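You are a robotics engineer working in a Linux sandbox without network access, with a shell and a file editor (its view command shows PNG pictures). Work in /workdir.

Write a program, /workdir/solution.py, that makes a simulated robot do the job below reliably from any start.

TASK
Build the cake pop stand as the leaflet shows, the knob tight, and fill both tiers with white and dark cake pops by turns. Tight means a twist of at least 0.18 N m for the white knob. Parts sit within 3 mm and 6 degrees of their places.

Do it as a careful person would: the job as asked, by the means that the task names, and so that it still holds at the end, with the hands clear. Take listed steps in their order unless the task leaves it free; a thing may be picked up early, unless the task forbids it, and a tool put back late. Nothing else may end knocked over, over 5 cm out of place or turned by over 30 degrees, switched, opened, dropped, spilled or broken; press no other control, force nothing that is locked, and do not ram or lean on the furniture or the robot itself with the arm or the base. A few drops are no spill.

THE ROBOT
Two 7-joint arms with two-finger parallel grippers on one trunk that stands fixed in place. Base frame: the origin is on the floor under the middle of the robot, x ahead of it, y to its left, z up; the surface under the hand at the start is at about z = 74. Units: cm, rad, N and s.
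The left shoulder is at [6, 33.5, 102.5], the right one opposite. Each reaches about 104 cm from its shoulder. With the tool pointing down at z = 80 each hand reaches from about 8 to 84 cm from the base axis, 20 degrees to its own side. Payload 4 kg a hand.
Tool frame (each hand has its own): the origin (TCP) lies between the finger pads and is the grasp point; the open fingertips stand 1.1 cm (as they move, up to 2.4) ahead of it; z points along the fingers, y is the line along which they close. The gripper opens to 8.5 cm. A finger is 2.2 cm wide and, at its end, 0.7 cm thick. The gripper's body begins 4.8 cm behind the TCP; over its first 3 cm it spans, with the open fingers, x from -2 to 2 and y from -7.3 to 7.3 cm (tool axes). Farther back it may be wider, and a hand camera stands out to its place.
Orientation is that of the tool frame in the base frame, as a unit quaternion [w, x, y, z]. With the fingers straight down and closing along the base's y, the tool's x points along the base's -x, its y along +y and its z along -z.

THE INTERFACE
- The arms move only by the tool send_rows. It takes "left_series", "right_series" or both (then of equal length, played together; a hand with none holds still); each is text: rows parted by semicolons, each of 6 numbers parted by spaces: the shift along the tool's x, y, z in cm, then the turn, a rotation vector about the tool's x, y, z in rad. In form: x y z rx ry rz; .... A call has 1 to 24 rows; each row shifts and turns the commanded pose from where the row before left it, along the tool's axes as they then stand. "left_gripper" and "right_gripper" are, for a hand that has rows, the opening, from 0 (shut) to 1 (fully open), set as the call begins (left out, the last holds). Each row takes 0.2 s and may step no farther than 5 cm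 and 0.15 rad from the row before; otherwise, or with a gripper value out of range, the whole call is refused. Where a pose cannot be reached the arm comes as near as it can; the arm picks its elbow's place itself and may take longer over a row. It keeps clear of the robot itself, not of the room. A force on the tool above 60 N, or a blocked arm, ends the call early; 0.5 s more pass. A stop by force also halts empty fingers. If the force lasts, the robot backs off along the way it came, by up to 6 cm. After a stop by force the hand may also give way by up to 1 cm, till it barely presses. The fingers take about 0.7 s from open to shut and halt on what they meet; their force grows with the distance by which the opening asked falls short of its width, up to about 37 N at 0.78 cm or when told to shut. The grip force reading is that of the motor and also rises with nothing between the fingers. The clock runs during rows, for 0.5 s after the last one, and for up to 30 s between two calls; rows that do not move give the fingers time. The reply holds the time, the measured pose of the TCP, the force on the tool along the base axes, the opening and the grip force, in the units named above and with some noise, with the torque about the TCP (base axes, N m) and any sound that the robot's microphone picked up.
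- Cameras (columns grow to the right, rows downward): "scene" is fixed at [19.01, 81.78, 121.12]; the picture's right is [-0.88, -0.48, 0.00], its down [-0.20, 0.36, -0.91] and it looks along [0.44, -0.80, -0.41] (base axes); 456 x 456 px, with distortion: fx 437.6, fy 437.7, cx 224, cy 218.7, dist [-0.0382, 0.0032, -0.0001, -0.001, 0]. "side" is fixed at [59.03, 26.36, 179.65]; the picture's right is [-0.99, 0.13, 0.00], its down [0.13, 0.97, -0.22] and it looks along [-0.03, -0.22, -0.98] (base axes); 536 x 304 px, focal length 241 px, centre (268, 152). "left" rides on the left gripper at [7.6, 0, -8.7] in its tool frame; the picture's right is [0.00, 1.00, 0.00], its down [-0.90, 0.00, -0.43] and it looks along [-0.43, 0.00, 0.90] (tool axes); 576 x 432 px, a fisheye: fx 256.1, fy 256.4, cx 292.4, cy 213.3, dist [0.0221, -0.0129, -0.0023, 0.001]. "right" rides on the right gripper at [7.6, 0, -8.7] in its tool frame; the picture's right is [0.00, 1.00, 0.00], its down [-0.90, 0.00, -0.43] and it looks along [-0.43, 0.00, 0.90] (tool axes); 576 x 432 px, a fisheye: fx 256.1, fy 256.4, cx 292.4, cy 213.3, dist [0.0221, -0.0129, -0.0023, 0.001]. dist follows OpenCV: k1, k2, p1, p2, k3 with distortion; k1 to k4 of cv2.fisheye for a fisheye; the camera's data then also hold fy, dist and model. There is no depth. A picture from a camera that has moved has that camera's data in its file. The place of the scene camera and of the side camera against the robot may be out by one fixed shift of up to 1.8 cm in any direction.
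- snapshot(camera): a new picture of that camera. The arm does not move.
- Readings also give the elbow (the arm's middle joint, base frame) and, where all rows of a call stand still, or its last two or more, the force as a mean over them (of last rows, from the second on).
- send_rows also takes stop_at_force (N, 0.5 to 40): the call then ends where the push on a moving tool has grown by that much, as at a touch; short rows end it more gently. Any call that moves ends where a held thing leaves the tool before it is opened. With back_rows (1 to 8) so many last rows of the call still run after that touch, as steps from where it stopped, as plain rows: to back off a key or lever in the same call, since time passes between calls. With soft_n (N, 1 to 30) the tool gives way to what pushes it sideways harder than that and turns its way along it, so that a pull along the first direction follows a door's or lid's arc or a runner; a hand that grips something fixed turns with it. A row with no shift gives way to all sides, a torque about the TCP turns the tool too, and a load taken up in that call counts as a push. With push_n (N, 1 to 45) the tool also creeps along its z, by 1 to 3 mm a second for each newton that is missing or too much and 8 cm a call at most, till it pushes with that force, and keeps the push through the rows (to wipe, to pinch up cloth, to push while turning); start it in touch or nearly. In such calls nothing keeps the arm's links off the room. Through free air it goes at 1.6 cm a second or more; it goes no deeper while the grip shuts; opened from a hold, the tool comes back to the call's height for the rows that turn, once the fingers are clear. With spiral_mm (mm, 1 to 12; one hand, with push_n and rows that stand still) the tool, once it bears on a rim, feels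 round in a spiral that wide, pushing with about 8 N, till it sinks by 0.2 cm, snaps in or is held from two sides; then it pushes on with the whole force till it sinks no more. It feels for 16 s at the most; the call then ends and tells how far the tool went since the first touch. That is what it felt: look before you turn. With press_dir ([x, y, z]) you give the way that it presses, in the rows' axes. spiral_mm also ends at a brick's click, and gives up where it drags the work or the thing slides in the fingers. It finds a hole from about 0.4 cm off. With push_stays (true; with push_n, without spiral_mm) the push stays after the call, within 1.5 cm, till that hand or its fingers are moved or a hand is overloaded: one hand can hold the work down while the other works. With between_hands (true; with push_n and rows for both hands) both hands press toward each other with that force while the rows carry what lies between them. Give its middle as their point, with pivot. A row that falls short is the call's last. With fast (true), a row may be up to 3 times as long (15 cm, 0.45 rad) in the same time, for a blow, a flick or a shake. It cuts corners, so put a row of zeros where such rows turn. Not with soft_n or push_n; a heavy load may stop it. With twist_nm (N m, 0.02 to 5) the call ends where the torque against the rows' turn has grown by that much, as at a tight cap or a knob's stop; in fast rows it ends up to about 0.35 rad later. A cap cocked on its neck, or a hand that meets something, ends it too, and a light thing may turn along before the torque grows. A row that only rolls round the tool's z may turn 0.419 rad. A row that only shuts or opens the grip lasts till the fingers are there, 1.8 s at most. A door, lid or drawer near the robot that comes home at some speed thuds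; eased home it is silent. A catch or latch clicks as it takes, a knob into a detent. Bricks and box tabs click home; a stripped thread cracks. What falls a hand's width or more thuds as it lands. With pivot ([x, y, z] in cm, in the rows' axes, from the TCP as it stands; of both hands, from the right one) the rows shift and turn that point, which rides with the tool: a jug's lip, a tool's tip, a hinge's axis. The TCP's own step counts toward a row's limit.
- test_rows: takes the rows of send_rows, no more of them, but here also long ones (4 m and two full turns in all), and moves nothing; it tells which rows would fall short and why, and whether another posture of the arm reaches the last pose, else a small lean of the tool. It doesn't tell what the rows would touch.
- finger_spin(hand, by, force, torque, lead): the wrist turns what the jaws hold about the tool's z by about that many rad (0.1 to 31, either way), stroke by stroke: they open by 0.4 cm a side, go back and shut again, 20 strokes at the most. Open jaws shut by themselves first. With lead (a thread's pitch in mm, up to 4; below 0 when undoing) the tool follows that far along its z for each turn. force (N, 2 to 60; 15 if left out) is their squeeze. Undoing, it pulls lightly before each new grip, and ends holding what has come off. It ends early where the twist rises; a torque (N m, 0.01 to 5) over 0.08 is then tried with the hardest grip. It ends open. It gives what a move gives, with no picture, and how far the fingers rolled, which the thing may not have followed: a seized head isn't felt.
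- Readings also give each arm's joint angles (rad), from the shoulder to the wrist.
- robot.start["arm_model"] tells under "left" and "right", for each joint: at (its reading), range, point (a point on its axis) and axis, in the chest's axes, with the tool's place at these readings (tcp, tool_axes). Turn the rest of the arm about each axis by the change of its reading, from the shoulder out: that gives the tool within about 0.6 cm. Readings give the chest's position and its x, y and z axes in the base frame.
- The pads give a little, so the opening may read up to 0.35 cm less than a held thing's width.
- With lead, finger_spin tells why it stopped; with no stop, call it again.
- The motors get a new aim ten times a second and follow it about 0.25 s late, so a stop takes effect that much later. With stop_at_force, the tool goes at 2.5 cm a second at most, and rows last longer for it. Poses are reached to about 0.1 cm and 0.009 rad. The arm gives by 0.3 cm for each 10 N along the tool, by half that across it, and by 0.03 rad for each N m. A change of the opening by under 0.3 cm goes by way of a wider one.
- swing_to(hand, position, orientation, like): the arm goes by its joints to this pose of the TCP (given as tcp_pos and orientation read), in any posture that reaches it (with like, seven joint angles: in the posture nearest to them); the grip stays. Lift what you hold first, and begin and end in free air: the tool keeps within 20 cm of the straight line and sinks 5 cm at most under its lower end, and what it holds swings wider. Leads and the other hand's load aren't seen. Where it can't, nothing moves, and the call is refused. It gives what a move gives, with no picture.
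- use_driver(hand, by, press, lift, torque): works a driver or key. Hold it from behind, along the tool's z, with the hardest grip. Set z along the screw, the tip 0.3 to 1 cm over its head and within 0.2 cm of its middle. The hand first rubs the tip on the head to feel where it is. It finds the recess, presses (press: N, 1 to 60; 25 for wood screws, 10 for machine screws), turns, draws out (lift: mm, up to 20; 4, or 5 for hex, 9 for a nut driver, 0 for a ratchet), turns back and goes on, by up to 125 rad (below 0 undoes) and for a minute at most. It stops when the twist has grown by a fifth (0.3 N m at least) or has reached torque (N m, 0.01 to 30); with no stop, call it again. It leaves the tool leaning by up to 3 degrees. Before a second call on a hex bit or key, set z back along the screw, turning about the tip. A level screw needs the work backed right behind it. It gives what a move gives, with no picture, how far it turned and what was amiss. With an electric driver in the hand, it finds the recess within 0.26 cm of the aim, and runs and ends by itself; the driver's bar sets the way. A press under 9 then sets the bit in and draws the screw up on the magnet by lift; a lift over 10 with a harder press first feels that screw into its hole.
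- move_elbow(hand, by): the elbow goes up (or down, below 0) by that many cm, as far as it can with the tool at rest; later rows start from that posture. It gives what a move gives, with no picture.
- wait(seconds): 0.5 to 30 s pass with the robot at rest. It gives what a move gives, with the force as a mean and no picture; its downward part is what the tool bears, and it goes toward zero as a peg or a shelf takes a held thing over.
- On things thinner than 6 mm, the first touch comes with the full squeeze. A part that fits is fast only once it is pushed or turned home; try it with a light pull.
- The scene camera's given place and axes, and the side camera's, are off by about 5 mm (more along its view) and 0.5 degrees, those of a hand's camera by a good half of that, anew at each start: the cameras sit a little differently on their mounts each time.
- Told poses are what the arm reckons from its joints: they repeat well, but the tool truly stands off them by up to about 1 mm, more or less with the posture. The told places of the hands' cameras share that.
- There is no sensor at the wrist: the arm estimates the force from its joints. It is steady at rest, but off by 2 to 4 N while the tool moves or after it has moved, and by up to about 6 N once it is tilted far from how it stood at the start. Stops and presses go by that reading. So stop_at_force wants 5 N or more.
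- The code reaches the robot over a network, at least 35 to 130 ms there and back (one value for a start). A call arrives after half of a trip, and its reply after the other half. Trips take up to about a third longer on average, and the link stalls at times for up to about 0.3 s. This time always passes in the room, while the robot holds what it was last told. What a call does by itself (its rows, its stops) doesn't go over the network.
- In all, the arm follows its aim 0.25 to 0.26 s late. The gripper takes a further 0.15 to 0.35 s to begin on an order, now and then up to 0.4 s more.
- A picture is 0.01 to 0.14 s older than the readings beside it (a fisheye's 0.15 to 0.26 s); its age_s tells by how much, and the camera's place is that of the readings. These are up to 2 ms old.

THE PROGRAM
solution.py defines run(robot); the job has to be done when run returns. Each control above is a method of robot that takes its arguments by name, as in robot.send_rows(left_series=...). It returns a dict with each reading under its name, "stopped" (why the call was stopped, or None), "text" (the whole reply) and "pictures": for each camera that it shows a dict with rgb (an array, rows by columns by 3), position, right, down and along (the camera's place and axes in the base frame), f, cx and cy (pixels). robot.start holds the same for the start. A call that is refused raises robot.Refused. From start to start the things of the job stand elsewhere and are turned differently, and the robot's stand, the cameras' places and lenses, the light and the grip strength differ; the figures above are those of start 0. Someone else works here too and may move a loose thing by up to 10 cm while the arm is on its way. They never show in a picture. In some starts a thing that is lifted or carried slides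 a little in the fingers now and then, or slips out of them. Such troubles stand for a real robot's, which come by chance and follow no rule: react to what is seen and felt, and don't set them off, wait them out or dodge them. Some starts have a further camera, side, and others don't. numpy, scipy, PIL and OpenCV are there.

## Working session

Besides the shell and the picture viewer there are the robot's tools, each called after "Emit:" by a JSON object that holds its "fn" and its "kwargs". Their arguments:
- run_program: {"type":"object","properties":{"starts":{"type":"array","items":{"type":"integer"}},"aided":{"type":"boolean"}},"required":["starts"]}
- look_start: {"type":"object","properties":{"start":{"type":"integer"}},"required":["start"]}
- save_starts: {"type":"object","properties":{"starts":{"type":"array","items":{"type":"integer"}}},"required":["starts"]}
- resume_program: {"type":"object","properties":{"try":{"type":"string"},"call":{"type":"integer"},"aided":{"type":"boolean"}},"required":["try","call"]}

Start 0 reads:
t: 0.0
left_tcp_pos: [42.59, 17.3, 108.49]
left_orientation: [-0.001, 0.001, 1.0, 0.0]
left_wrist_force: [0.0, 0.0, 0.0]
left_moment: [0.0, 0.0, 0.0]
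left_grip_width: 8.51
left_grasp_force: 0.0
left_joint angles: [-0.079, 0.265, -0.639, 1.48, 0.157, 1.449, 2.58]
left_elbow: [16.63, 34.53, 143.2]
right_tcp_pos: [49.43, -22.65, 105.42]
right_orientation: [0.001, 0.0, 1.0, 0.0]
right_wrist_force: [0.0, 0.0, 0.0]
right_moment: [0.0, 0.0, 0.0]
right_grip_width: 8.51
right_grasp_force: 0.1
right_joint angles: [-0.422, 0.548, -1.114, 1.403, 0.489, 1.485, 2.471]
right_elbow: [25.2, -42.61, 138.7]
chest position: [-0.02, 0.0, 102.47]
chest axes: [[1.0, 0.0004, 0.0], [-0.0004, 1.0, 0.0], [0.0, 0.0, 1.0]]
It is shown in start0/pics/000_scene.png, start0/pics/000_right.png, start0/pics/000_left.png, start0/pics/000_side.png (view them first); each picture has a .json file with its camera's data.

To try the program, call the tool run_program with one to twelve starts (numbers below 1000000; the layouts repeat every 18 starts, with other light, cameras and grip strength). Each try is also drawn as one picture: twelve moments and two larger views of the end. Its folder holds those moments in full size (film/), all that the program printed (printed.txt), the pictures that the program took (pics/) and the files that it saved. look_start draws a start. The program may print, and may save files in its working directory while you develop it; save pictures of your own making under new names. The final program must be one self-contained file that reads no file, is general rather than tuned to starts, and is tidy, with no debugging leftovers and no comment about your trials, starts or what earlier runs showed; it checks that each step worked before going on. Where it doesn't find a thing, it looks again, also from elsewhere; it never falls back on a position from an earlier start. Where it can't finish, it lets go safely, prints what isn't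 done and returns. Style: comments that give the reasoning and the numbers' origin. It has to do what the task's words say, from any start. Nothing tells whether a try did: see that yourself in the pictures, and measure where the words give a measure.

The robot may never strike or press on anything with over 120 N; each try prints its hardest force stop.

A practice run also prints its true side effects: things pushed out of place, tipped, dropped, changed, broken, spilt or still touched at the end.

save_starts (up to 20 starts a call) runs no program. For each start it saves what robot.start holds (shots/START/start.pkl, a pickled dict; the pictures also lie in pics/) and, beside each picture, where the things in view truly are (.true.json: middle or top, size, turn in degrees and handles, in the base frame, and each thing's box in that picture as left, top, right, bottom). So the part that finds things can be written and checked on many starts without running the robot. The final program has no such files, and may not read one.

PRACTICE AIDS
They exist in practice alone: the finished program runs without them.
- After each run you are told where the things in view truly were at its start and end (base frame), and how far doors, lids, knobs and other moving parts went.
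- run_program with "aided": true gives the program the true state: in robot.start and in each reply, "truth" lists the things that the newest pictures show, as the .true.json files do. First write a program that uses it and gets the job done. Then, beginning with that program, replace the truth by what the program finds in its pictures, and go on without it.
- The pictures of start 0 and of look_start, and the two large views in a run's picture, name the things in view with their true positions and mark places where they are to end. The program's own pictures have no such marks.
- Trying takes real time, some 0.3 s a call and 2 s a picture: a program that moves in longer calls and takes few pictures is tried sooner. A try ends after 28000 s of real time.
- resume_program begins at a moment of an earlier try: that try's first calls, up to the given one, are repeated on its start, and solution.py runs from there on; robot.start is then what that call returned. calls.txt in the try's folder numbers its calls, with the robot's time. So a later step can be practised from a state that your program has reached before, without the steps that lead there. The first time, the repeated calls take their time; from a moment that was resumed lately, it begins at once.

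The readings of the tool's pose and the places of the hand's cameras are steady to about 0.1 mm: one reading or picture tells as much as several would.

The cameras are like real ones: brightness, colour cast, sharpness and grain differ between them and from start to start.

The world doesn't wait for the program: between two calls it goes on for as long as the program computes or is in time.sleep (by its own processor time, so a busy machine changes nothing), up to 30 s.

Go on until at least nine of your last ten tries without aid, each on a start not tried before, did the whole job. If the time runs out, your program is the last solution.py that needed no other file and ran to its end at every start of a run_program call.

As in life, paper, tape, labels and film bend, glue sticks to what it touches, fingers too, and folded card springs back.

```bash
cd /workdir; ls -laR . | head -50; cat start0/pics/*.json; nproc; free -g; python3 -c "import cv2, scipy, numpy; print(cv2.__version__, scipy.__version__, numpy.__version__)"
```

```text
.:
total 16
drwxr-xr-x  4 agent agent 4096 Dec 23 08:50 .
drwxr-xr-x 22 root  root  4096 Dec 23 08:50 ..
drwxr-xr-x  2 agent agent 4096 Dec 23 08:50 pics
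drwxr-xr-x  3 agent agent 4096 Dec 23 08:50 start0

./pics:
total 8
drwxr-xr-x 2 agent agent 4096 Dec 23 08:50 .
drwxr-xr-x 4 agent agent 4096 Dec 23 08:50 ..

./start0:
total 12
drwxr-xr-x 3 agent agent 4096 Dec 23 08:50 .
drwxr-xr-x 4 agent agent 4096 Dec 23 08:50 ..
drwxr-xr-x 2 agent agent 4096 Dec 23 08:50 pics

./start0/pics:
total 1256
drwxr-xr-x 2 agent agent   4096 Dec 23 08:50 .
drwxr-xr-x 3 agent agent   4096 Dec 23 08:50 ..
-rw-r--r-- 1 agent agent    268 Jan  1  1970 000_left.json
-rw-r--r-- 1 agent agent 334931 Jan  1  1970 000_left.png
-rw-r--r-- 1 agent agent    268 Jan  1  1970 000_right.json
-rw-r--r-- 1 agent agent 384449 Jan  1  1970 000_right.png
-rw-r--r-- 1 agent agent    274 Jan  1  1970 000_scene.json
-rw-r--r-- 1 agent agent 257532 Jan  1  1970 000_scene.png
-rw-r--r-- 1 agent agent    195 Jan  1  1970 000_side.json
-rw-r--r-- 1 agent agent 281401 Jan  1  1970 000_side.png
{"position": [34.95, 17.18, 117.16], "right": [0.0022, 1.0, 0.0007], "down": [0.9043, -0.0023, 0.427], "along": [0.427, -0.0002, -0.9043], "f": 256.1, "cx": 292.4, "cy": 213.3, "fy": 256.4, "dist": [0.0221, -0.0129, -0.0023, 0.001], "model": "fisheye", "age_s": 0.162}{"position": [41.55, -22.66, 114.19], "right": [0.0009, 1.0, 0.0015], "down": [0.903, -0.0015, 0.4296], "along": [0.4296, 0.0009, -0.903], "f": 256.1, "cx": 292.4, "cy": 213.3, "fy": 256.4, "dist": [0.0221, -0.0129, -0.0023, 0.001], "model": "fisheye", "age_s": 0.191}{"position": [19.01, 81.78, 121.12], "right": [-0.8782, -0.4783, 0.0], "down": [-0.1951, 0.3583, -0.913], "along": [0.4366, -0.8018, -0.408], "f": 437.6, "cx": 224.0, "cy": 218.7, "fy": 437.7, "dist": [-0.0382, 0.0032, -0.0001, -0.001, 0], "model": "radial", "age_s": 0.038}{"position": [59.03, 26.36, 179.65], "right": [-0.9911, 0.1329, 0.0], "down": [0.1297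, 0.9674, -0.2176], "along": [-0.0289, -0.2156, -0.976], "f": 241.3, "cx": 268.0, "cy": 152.0, "age_s": 0.031}2
               total        used        free      shared  buff/cache   available
Mem:               3           0           3           0           0           3
Swap:              0           0           0
4.12.0 1.16.1 2.3.5
```

View /workdir/start0/pics/000_scene.png

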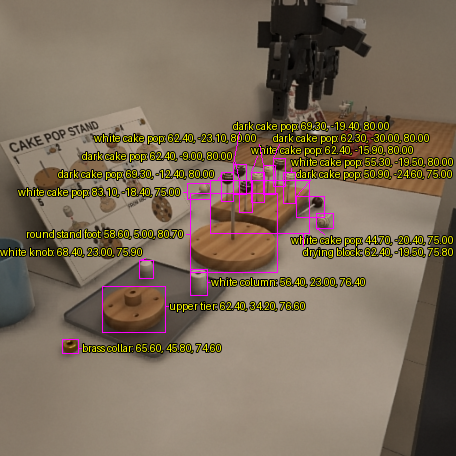

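View /workdir/start0/pics/000_right.png

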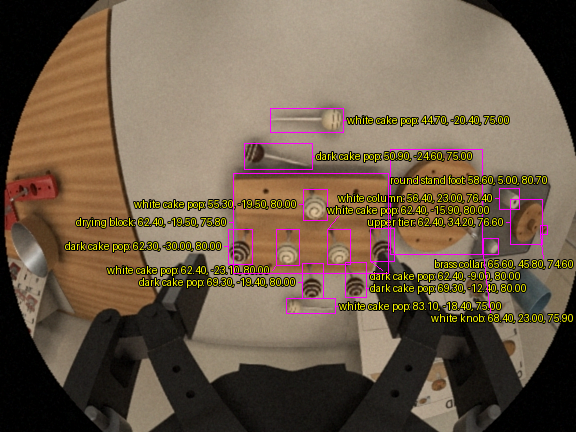

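View /workdir/start0/pics/000_left.png

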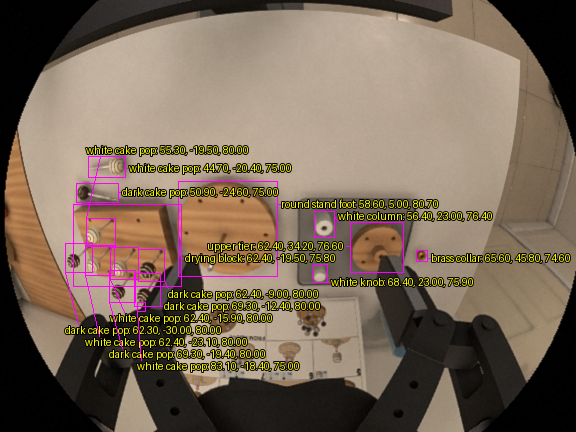

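View /workdir/start0/pics/000_side.png

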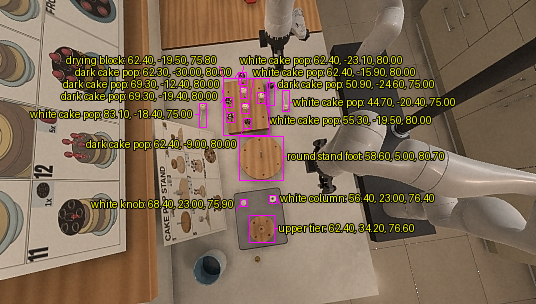

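Emit:
{"fn": "save_starts", "kwargs": {"starts": [0,1,2,3,4,5,6,7,8,9,10,11,12,13,14,15,16,17]}}

```text
shots/0: start.pkl, pics/000_scene.true.json, pics/000_right.true.json, pics/000_left.true.json, pics/000_side.true.json
shots/1: start.pkl, pics/000_scene.true.json, pics/000_right.true.json, pics/000_left.true.json, pics/000_side.true.json
shots/2: start.pkl, pics/000_scene.true.json, pics/000_right.true.json, pics/000_left.true.json, pics/000_side.true.json
shots/3: start.pkl, pics/000_scene.true.json, pics/000_right.true.json, pics/000_left.true.json, pics/000_side.true.json
shots/4: start.pkl, pics/000_scene.true.json, pics/000_right.true.json, pics/000_left.true.json, pics/000_side.true.json
shots/5: start.pkl, pics/000_scene.true.json, pics/000_right.true.json, pics/000_left.true.json, pics/000_side.true.json
shots/6: start.pkl, pics/000_scene.true.json, pics/000_right.true.json, pics/000_left.true.json, pics/000_side.true.json
shots/7: start.pkl, pics/000_scene.true.json, pics/000_right.true.json, pics/000_left.true.json, pics/000_side.true.json
shots/8: start.pkl, pics/000_scene.true.json, pics/000_right.true.json, pics/000_left.true.json, pics/000_side.true.json
shots/9: start.pkl, pics/000_scene.true.json, pics/000_right.true.json, pics/000_left.true.json, pics/000_side.true.json
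shots/10: start.pkl, pics/000_scene.true.json, pics/000_right.true.json, pics/000_left.true.json, pics/000_side.true.json
shots/11: start.pkl, pics/000_scene.true.json, pics/000_right.true.json, pics/000_left.true.json, pics/000_side.true.json
shots/12: start.pkl, pics/000_scene.true.json, pics/000_right.true.json, pics/000_left.true.json, pics/000_side.true.json
shots/13: start.pkl, pics/000_scene.true.json, pics/000_right.true.json, pics/000_left.true.json, pics/000_side.true.json
shots/14: start.pkl, pics/000_scene.true.json, pics/000_right.true.json, pics/000_left.true.json, pics/000_side.true.json
shots/15: start.pkl, pics/000_scene.true.json, pics/000_right.true.json, pics/000_left.true.json, pics/000_side.true.json
shots/16: start.pkl, pics/000_scene.true.json, pics/000_right.true.json, pics/000_left.true.json, pics/000_side.true.json
shots/17: start.pkl, pics/000_scene.true.json, pics/000_right.true.json, pics/000_left.true.json, pics/000_side.true.json
```

```bash
cd /workdir; ls -R shots/0; cat shots/0/pics/000_left.true.json; echo; python3 -c "
import pickle
d=pickle.load(open('shots/0/start.pkl','rb'))
for k,v in d.items():
    if k=='pictures':
        for c,p in v.items():
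            print(c,{kk:(vv.shape if hasattr(vv,'shape') else vv) for kk,vv in p.items()})
    else: print(k,':',v)
"
```

```text
shots/0:
pics
start.pkl

shots/0/pics:
000_left.json
000_left.png
000_left.true.json
000_right.json
000_right.png
000_right.true.json
000_scene.json
000_scene.png
000_scene.true.json
000_side.json
000_side.png
000_side.true.json
{"time_s": 0.0, "things": [{"name": "round stand foot", "centre": [58.6, 5.0, 80.7], "size": [19.0, 18.7, 13.5], "yaw": -91.0, "tilt": 0, "foot_top_z": [74.0, 87.5], "box": [178, 181, 277, 276]}, {"name": "white column", "centre": [56.4, 23.0, 76.4], "size": [3.0, 2.9, 4.0], "yaw": -90.0, "tilt": 0, "foot_top_z": [74.4, 78.4], "box": [314, 211, 334, 237]}, {"name": "upper tier", "centre": [62.4, 34.2, 76.6], "size": [10.4, 10.4, 4.4], "yaw": -90.0, "tilt": 0, "foot_top_z": [74.4, 78.8], "box": [350, 222, 403, 272]}, {"name": "brass collar", "centre": [65.6, 45.8, 74.6], "size": [2.2, 2.1, 1.2], "yaw": -89.0, "tilt": 0, "foot_top_z": [74.0, 75.2], "box": [416, 250, 427, 261]}, {"name": "white cake pop", "centre": [44.7, -20.4, 75.0], "size": [3.2, 3.2, 11.0], "yaw": 180.0, "tilt": 82, "foot_top_z": [72.4, 77.6], "box": [88, 156, 125, 177]}, {"name": "dark cake pop", "centre": [50.9, -24.6, 75.0], "size": [3.2, 3.2, 11.0], "yaw": -15.0, "tilt": 82, "foot_top_z": [72.4, 77.6], "box": [76, 183, 118, 202]}, {"name": "white cake pop", "centre": [55.3, -19.5, 80.0], "size": [3.2, 3.2, 11.0], "yaw": -90.0, "tilt": 1, "foot_top_z": [74.5, 85.5], "box": [86, 218, 115, 246]}, {"name": "dark cake pop", "centre": [62.4, -9.0, 80.0], "size": [3.2, 3.2, 11.0], "yaw": -90.0, "tilt": 0, "foot_top_z": [74.5, 85.5], "box": [138, 249, 164, 281]}, {"name": "white cake pop", "centre": [62.4, -15.9, 80.0], "size": [3.2, 3.2, 11.0], "yaw": -90.0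, "tilt": 1, "foot_top_z": [74.5, 85.5], "box": [110, 247, 138, 279]}, {"name": "dark cake pop", "centre": [62.3, -30.0, 80.0], "size": [3.2, 3.2, 11.0], "yaw": -90.0, "tilt": 1, "foot_top_z": [74.5, 85.5], "box": [65, 243, 92, 272]}, {"name": "white cake pop", "centre": [62.4, -23.1, 80.0], "size": [3.2, 3.2, 11.0], "yaw": -90.0, "tilt": 1, "foot_top_z": [74.5, 85.5], "box": [85, 245, 114, 275]}, {"name": "dark cake pop", "centre": [69.3, -19.4, 80.0], "size": [3.2, 3.2, 11.0], "yaw": -90.0, "tilt": 1, "foot_top_z": [74.5, 85.5], "box": [109, 270, 135, 302]}, {"name": "white cake pop", "centre": [83.1, -18.4, 75.0], "size": [3.2, 3.2, 11.0], "yaw": -18.0, "tilt": 82, "foot_top_z": [72.4, 77.6], "box": [137, 302, 145, 311]}, {"name": "dark cake pop", "centre": [69.3, -12.4, 80.0], "size": [3.2, 3.2, 11.0], "yaw": -90.0, "tilt": 1, "foot_top_z": [74.5, 85.5], "box": [134, 273, 160, 306]}, {"name": "white knob", "centre": [68.4, 23.0, 75.9], "size": [2.9, 2.9, 3.0], "yaw": -90.0, "tilt": 0, "foot_top_z": [74.4, 77.4], "box": [313, 264, 327, 282]}, {"name": "drying block", "centre": [62.4, -19.5, 75.8], "size": [24.4, 18.0, 3.6], "yaw": -90.0, "tilt": 0, "foot_top_z": [74.0, 77.6], "box": [73, 204, 181, 286]}]}
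stopped : None
text : t: 0.0
left_tcp_pos: [42.59, 17.3, 108.49]
left_orientation: [-0.001, 0.001, 1.0, 0.0]
left_wrist_force: [0.0, 0.0, 0.0]
left_moment: [0.0, 0.0, 0.0]
left_grip_width: 8.51
left_grasp_force: 0.0
left_joint angles: [-0.079, 0.265, -0.639, 1.48, 0.157, 1.449, 2.58]
left_elbow: [16.63, 34.53, 143.2]
right_tcp_pos: [49.43, -22.65, 105.42]
right_orientation: [0.001, 0.0, 1.0, 0.0]
right_wrist_force: [0.0, 0.0, 0.0]
right_moment: [0.0, 0.0, 0.0]
right_grip_width: 8.51
right_grasp_force: 0.1
right_joint angles: [-0.422, 0.548, -1.114, 1.403, 0.489, 1.485, 2.471]
right_elbow: [25.2, -42.61, 138.7]
chest position: [-0.02, 0.0, 102.47]
chest axes: [[1.0, 0.0004, 0.0], [-0.0004, 1.0, 0.0], [0.0, 0.0, 1.0]]
t : 0.0
left_tcp_pos : [42.59, 17.3, 108.49]
left_orientation : [-0.001, 0.001, 1.0, 0.0]
left_wrist_force : [0.0, 0.0, 0.0]
left_moment : [0.0, 0.0, 0.0]
left_grip_width : 8.51
left_grasp_force : 0.0
left_joint angles : [-0.079, 0.265, -0.639, 1.48, 0.157, 1.449, 2.58]
left_elbow : [16.63, 34.53, 143.2]
right_tcp_pos : [49.43, -22.65, 105.42]
right_orientation : [0.001, 0.0, 1.0, 0.0]
right_wrist_force : [0.0, 0.0, 0.0]
right_moment : [0.0, 0.0, 0.0]
right_grip_width : 8.51
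right_grasp_force : 0.1
right_joint angles : [-0.422, 0.548, -1.114, 1.403, 0.489, 1.485, 2.471]
right_elbow : [25.2, -42.61, 138.7]
chest position : [-0.02, 0.0, 102.47]
chest axes : [[1.0, 0.0004, 0.0], [-0.0004, 1.0, 0.0], [0.0, 0.0, 1.0]]
scene {'position': (3,), 'right': (3,), 'down': (3,), 'along': (3,), 'f': 437.6, 'cx': 224.0, 'cy': 218.7, 'fy': 437.7, 'dist': (5,), 'model': 'radial', 'age_s': 0.038, 'rgb': (456, 456, 3)}
right {'position': (3,), 'right': (3,), 'down': (3,), 'along': (3,), 'f': 256.1, 'cx': 292.4, 'cy': 213.3, 'fy': 256.4, 'dist': (4,), 'model': 'fisheye', 'age_s': 0.191, 'rgb': (432, 576, 3)}
left {'position': (3,), 'right': (3,), 'down': (3,), 'along': (3,), 'f': 256.1, 'cx': 292.4, 'cy': 213.3, 'fy': 256.4, 'dist': (4,), 'model': 'fisheye', 'age_s': 0.162, 'rgb': (432, 576, 3)}
side {'position': (3,), 'right': (3,), 'down': (3,), 'along': (3,), 'f': 241.3, 'cx': 268.0, 'cy': 152.0, 'age_s': 0.031, 'rgb': (304, 536, 3)}
arm_model : {'left': {'at': [-0.07854, 0.26546, -0.63897, 1.48039, 0.1576, 1.44915, 2.58012], 'range': [[-3.05433, 3.05433], [-2.19911, 2.19911], [-3.05433, 3.05433], [0.03491, 2.53073], [-3.05433, 3.05433], [-2.04204, 2.04204], [-3.05433, 3.05433]], 'point': [[6.0, 33.0, -12.84], [5.96, 33.54, 0.0], [11.41, 34.6, 20.3], [16.59, 34.5, 40.7], [33.75, 22.92, 38.25], [42.63, 17.29, 36.95], [42.6, 17.28, 20.2]], 'axis': [[0.0, 0.0, -1.0], [-0.0784, 0.9969, 0.0], [0.2615, 0.0206, 0.965], [0.5108, 0.8454, -0.1564], [0.8392, -0.5298, -0.1226], [0.5337, 0.8457, -0.0007], [-0.0014, 0.0001, -1.0]], 'slides': [False, False, False, False, False, False, False], 'tcp': [42.58, 17.28, 6.0], 'tool_axes': [[-1.0, 0.0015, 0.0014], [0.0015, 1.0, 0.0001], [-0.0014, 0.0001, -1.0]]}, 'right': {'at': [-0.42307, 0.54734, -1.11335, 1.4029, 0.48799, 1.48528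, 2.47208], 'range': [[-3.05433, 3.05433], [-2.19911, 2.19911], [-3.05433, 3.05433], [0.03491, 2.53073], [-3.05433, 3.05433], [-2.04204, 2.04204], [-3.05433, 3.05433]], 'point': [[6.0, -33.0, -12.84], [5.78, -33.49, 0.0], [15.5, -38.57, 17.96], [25.16, -42.6, 36.23], [41.11, -29.26, 34.77], [49.38, -22.7, 33.89], [49.39, -22.67, 17.14]], 'axis': [[0.0, 0.0, 1.0], [0.4105, 0.9118, 0.0], [-0.4746, 0.2137, -0.8539], [-0.5173, 0.7172, 0.4669], [-0.7815, -0.6183, 0.0839], [-0.6205, 0.7842, -0.0003], [-0.0014, -0.0008, 1.0]], 'slides': [False, False, False, False, False, False, False], 'tcp': [49.41, -22.66, 2.94], 'tool_axes': [[-1.0, 0.0001, -0.0014], [0.0001, 1.0, 0.0008], [0.0014, 0.0008, -1.0]]}}
```

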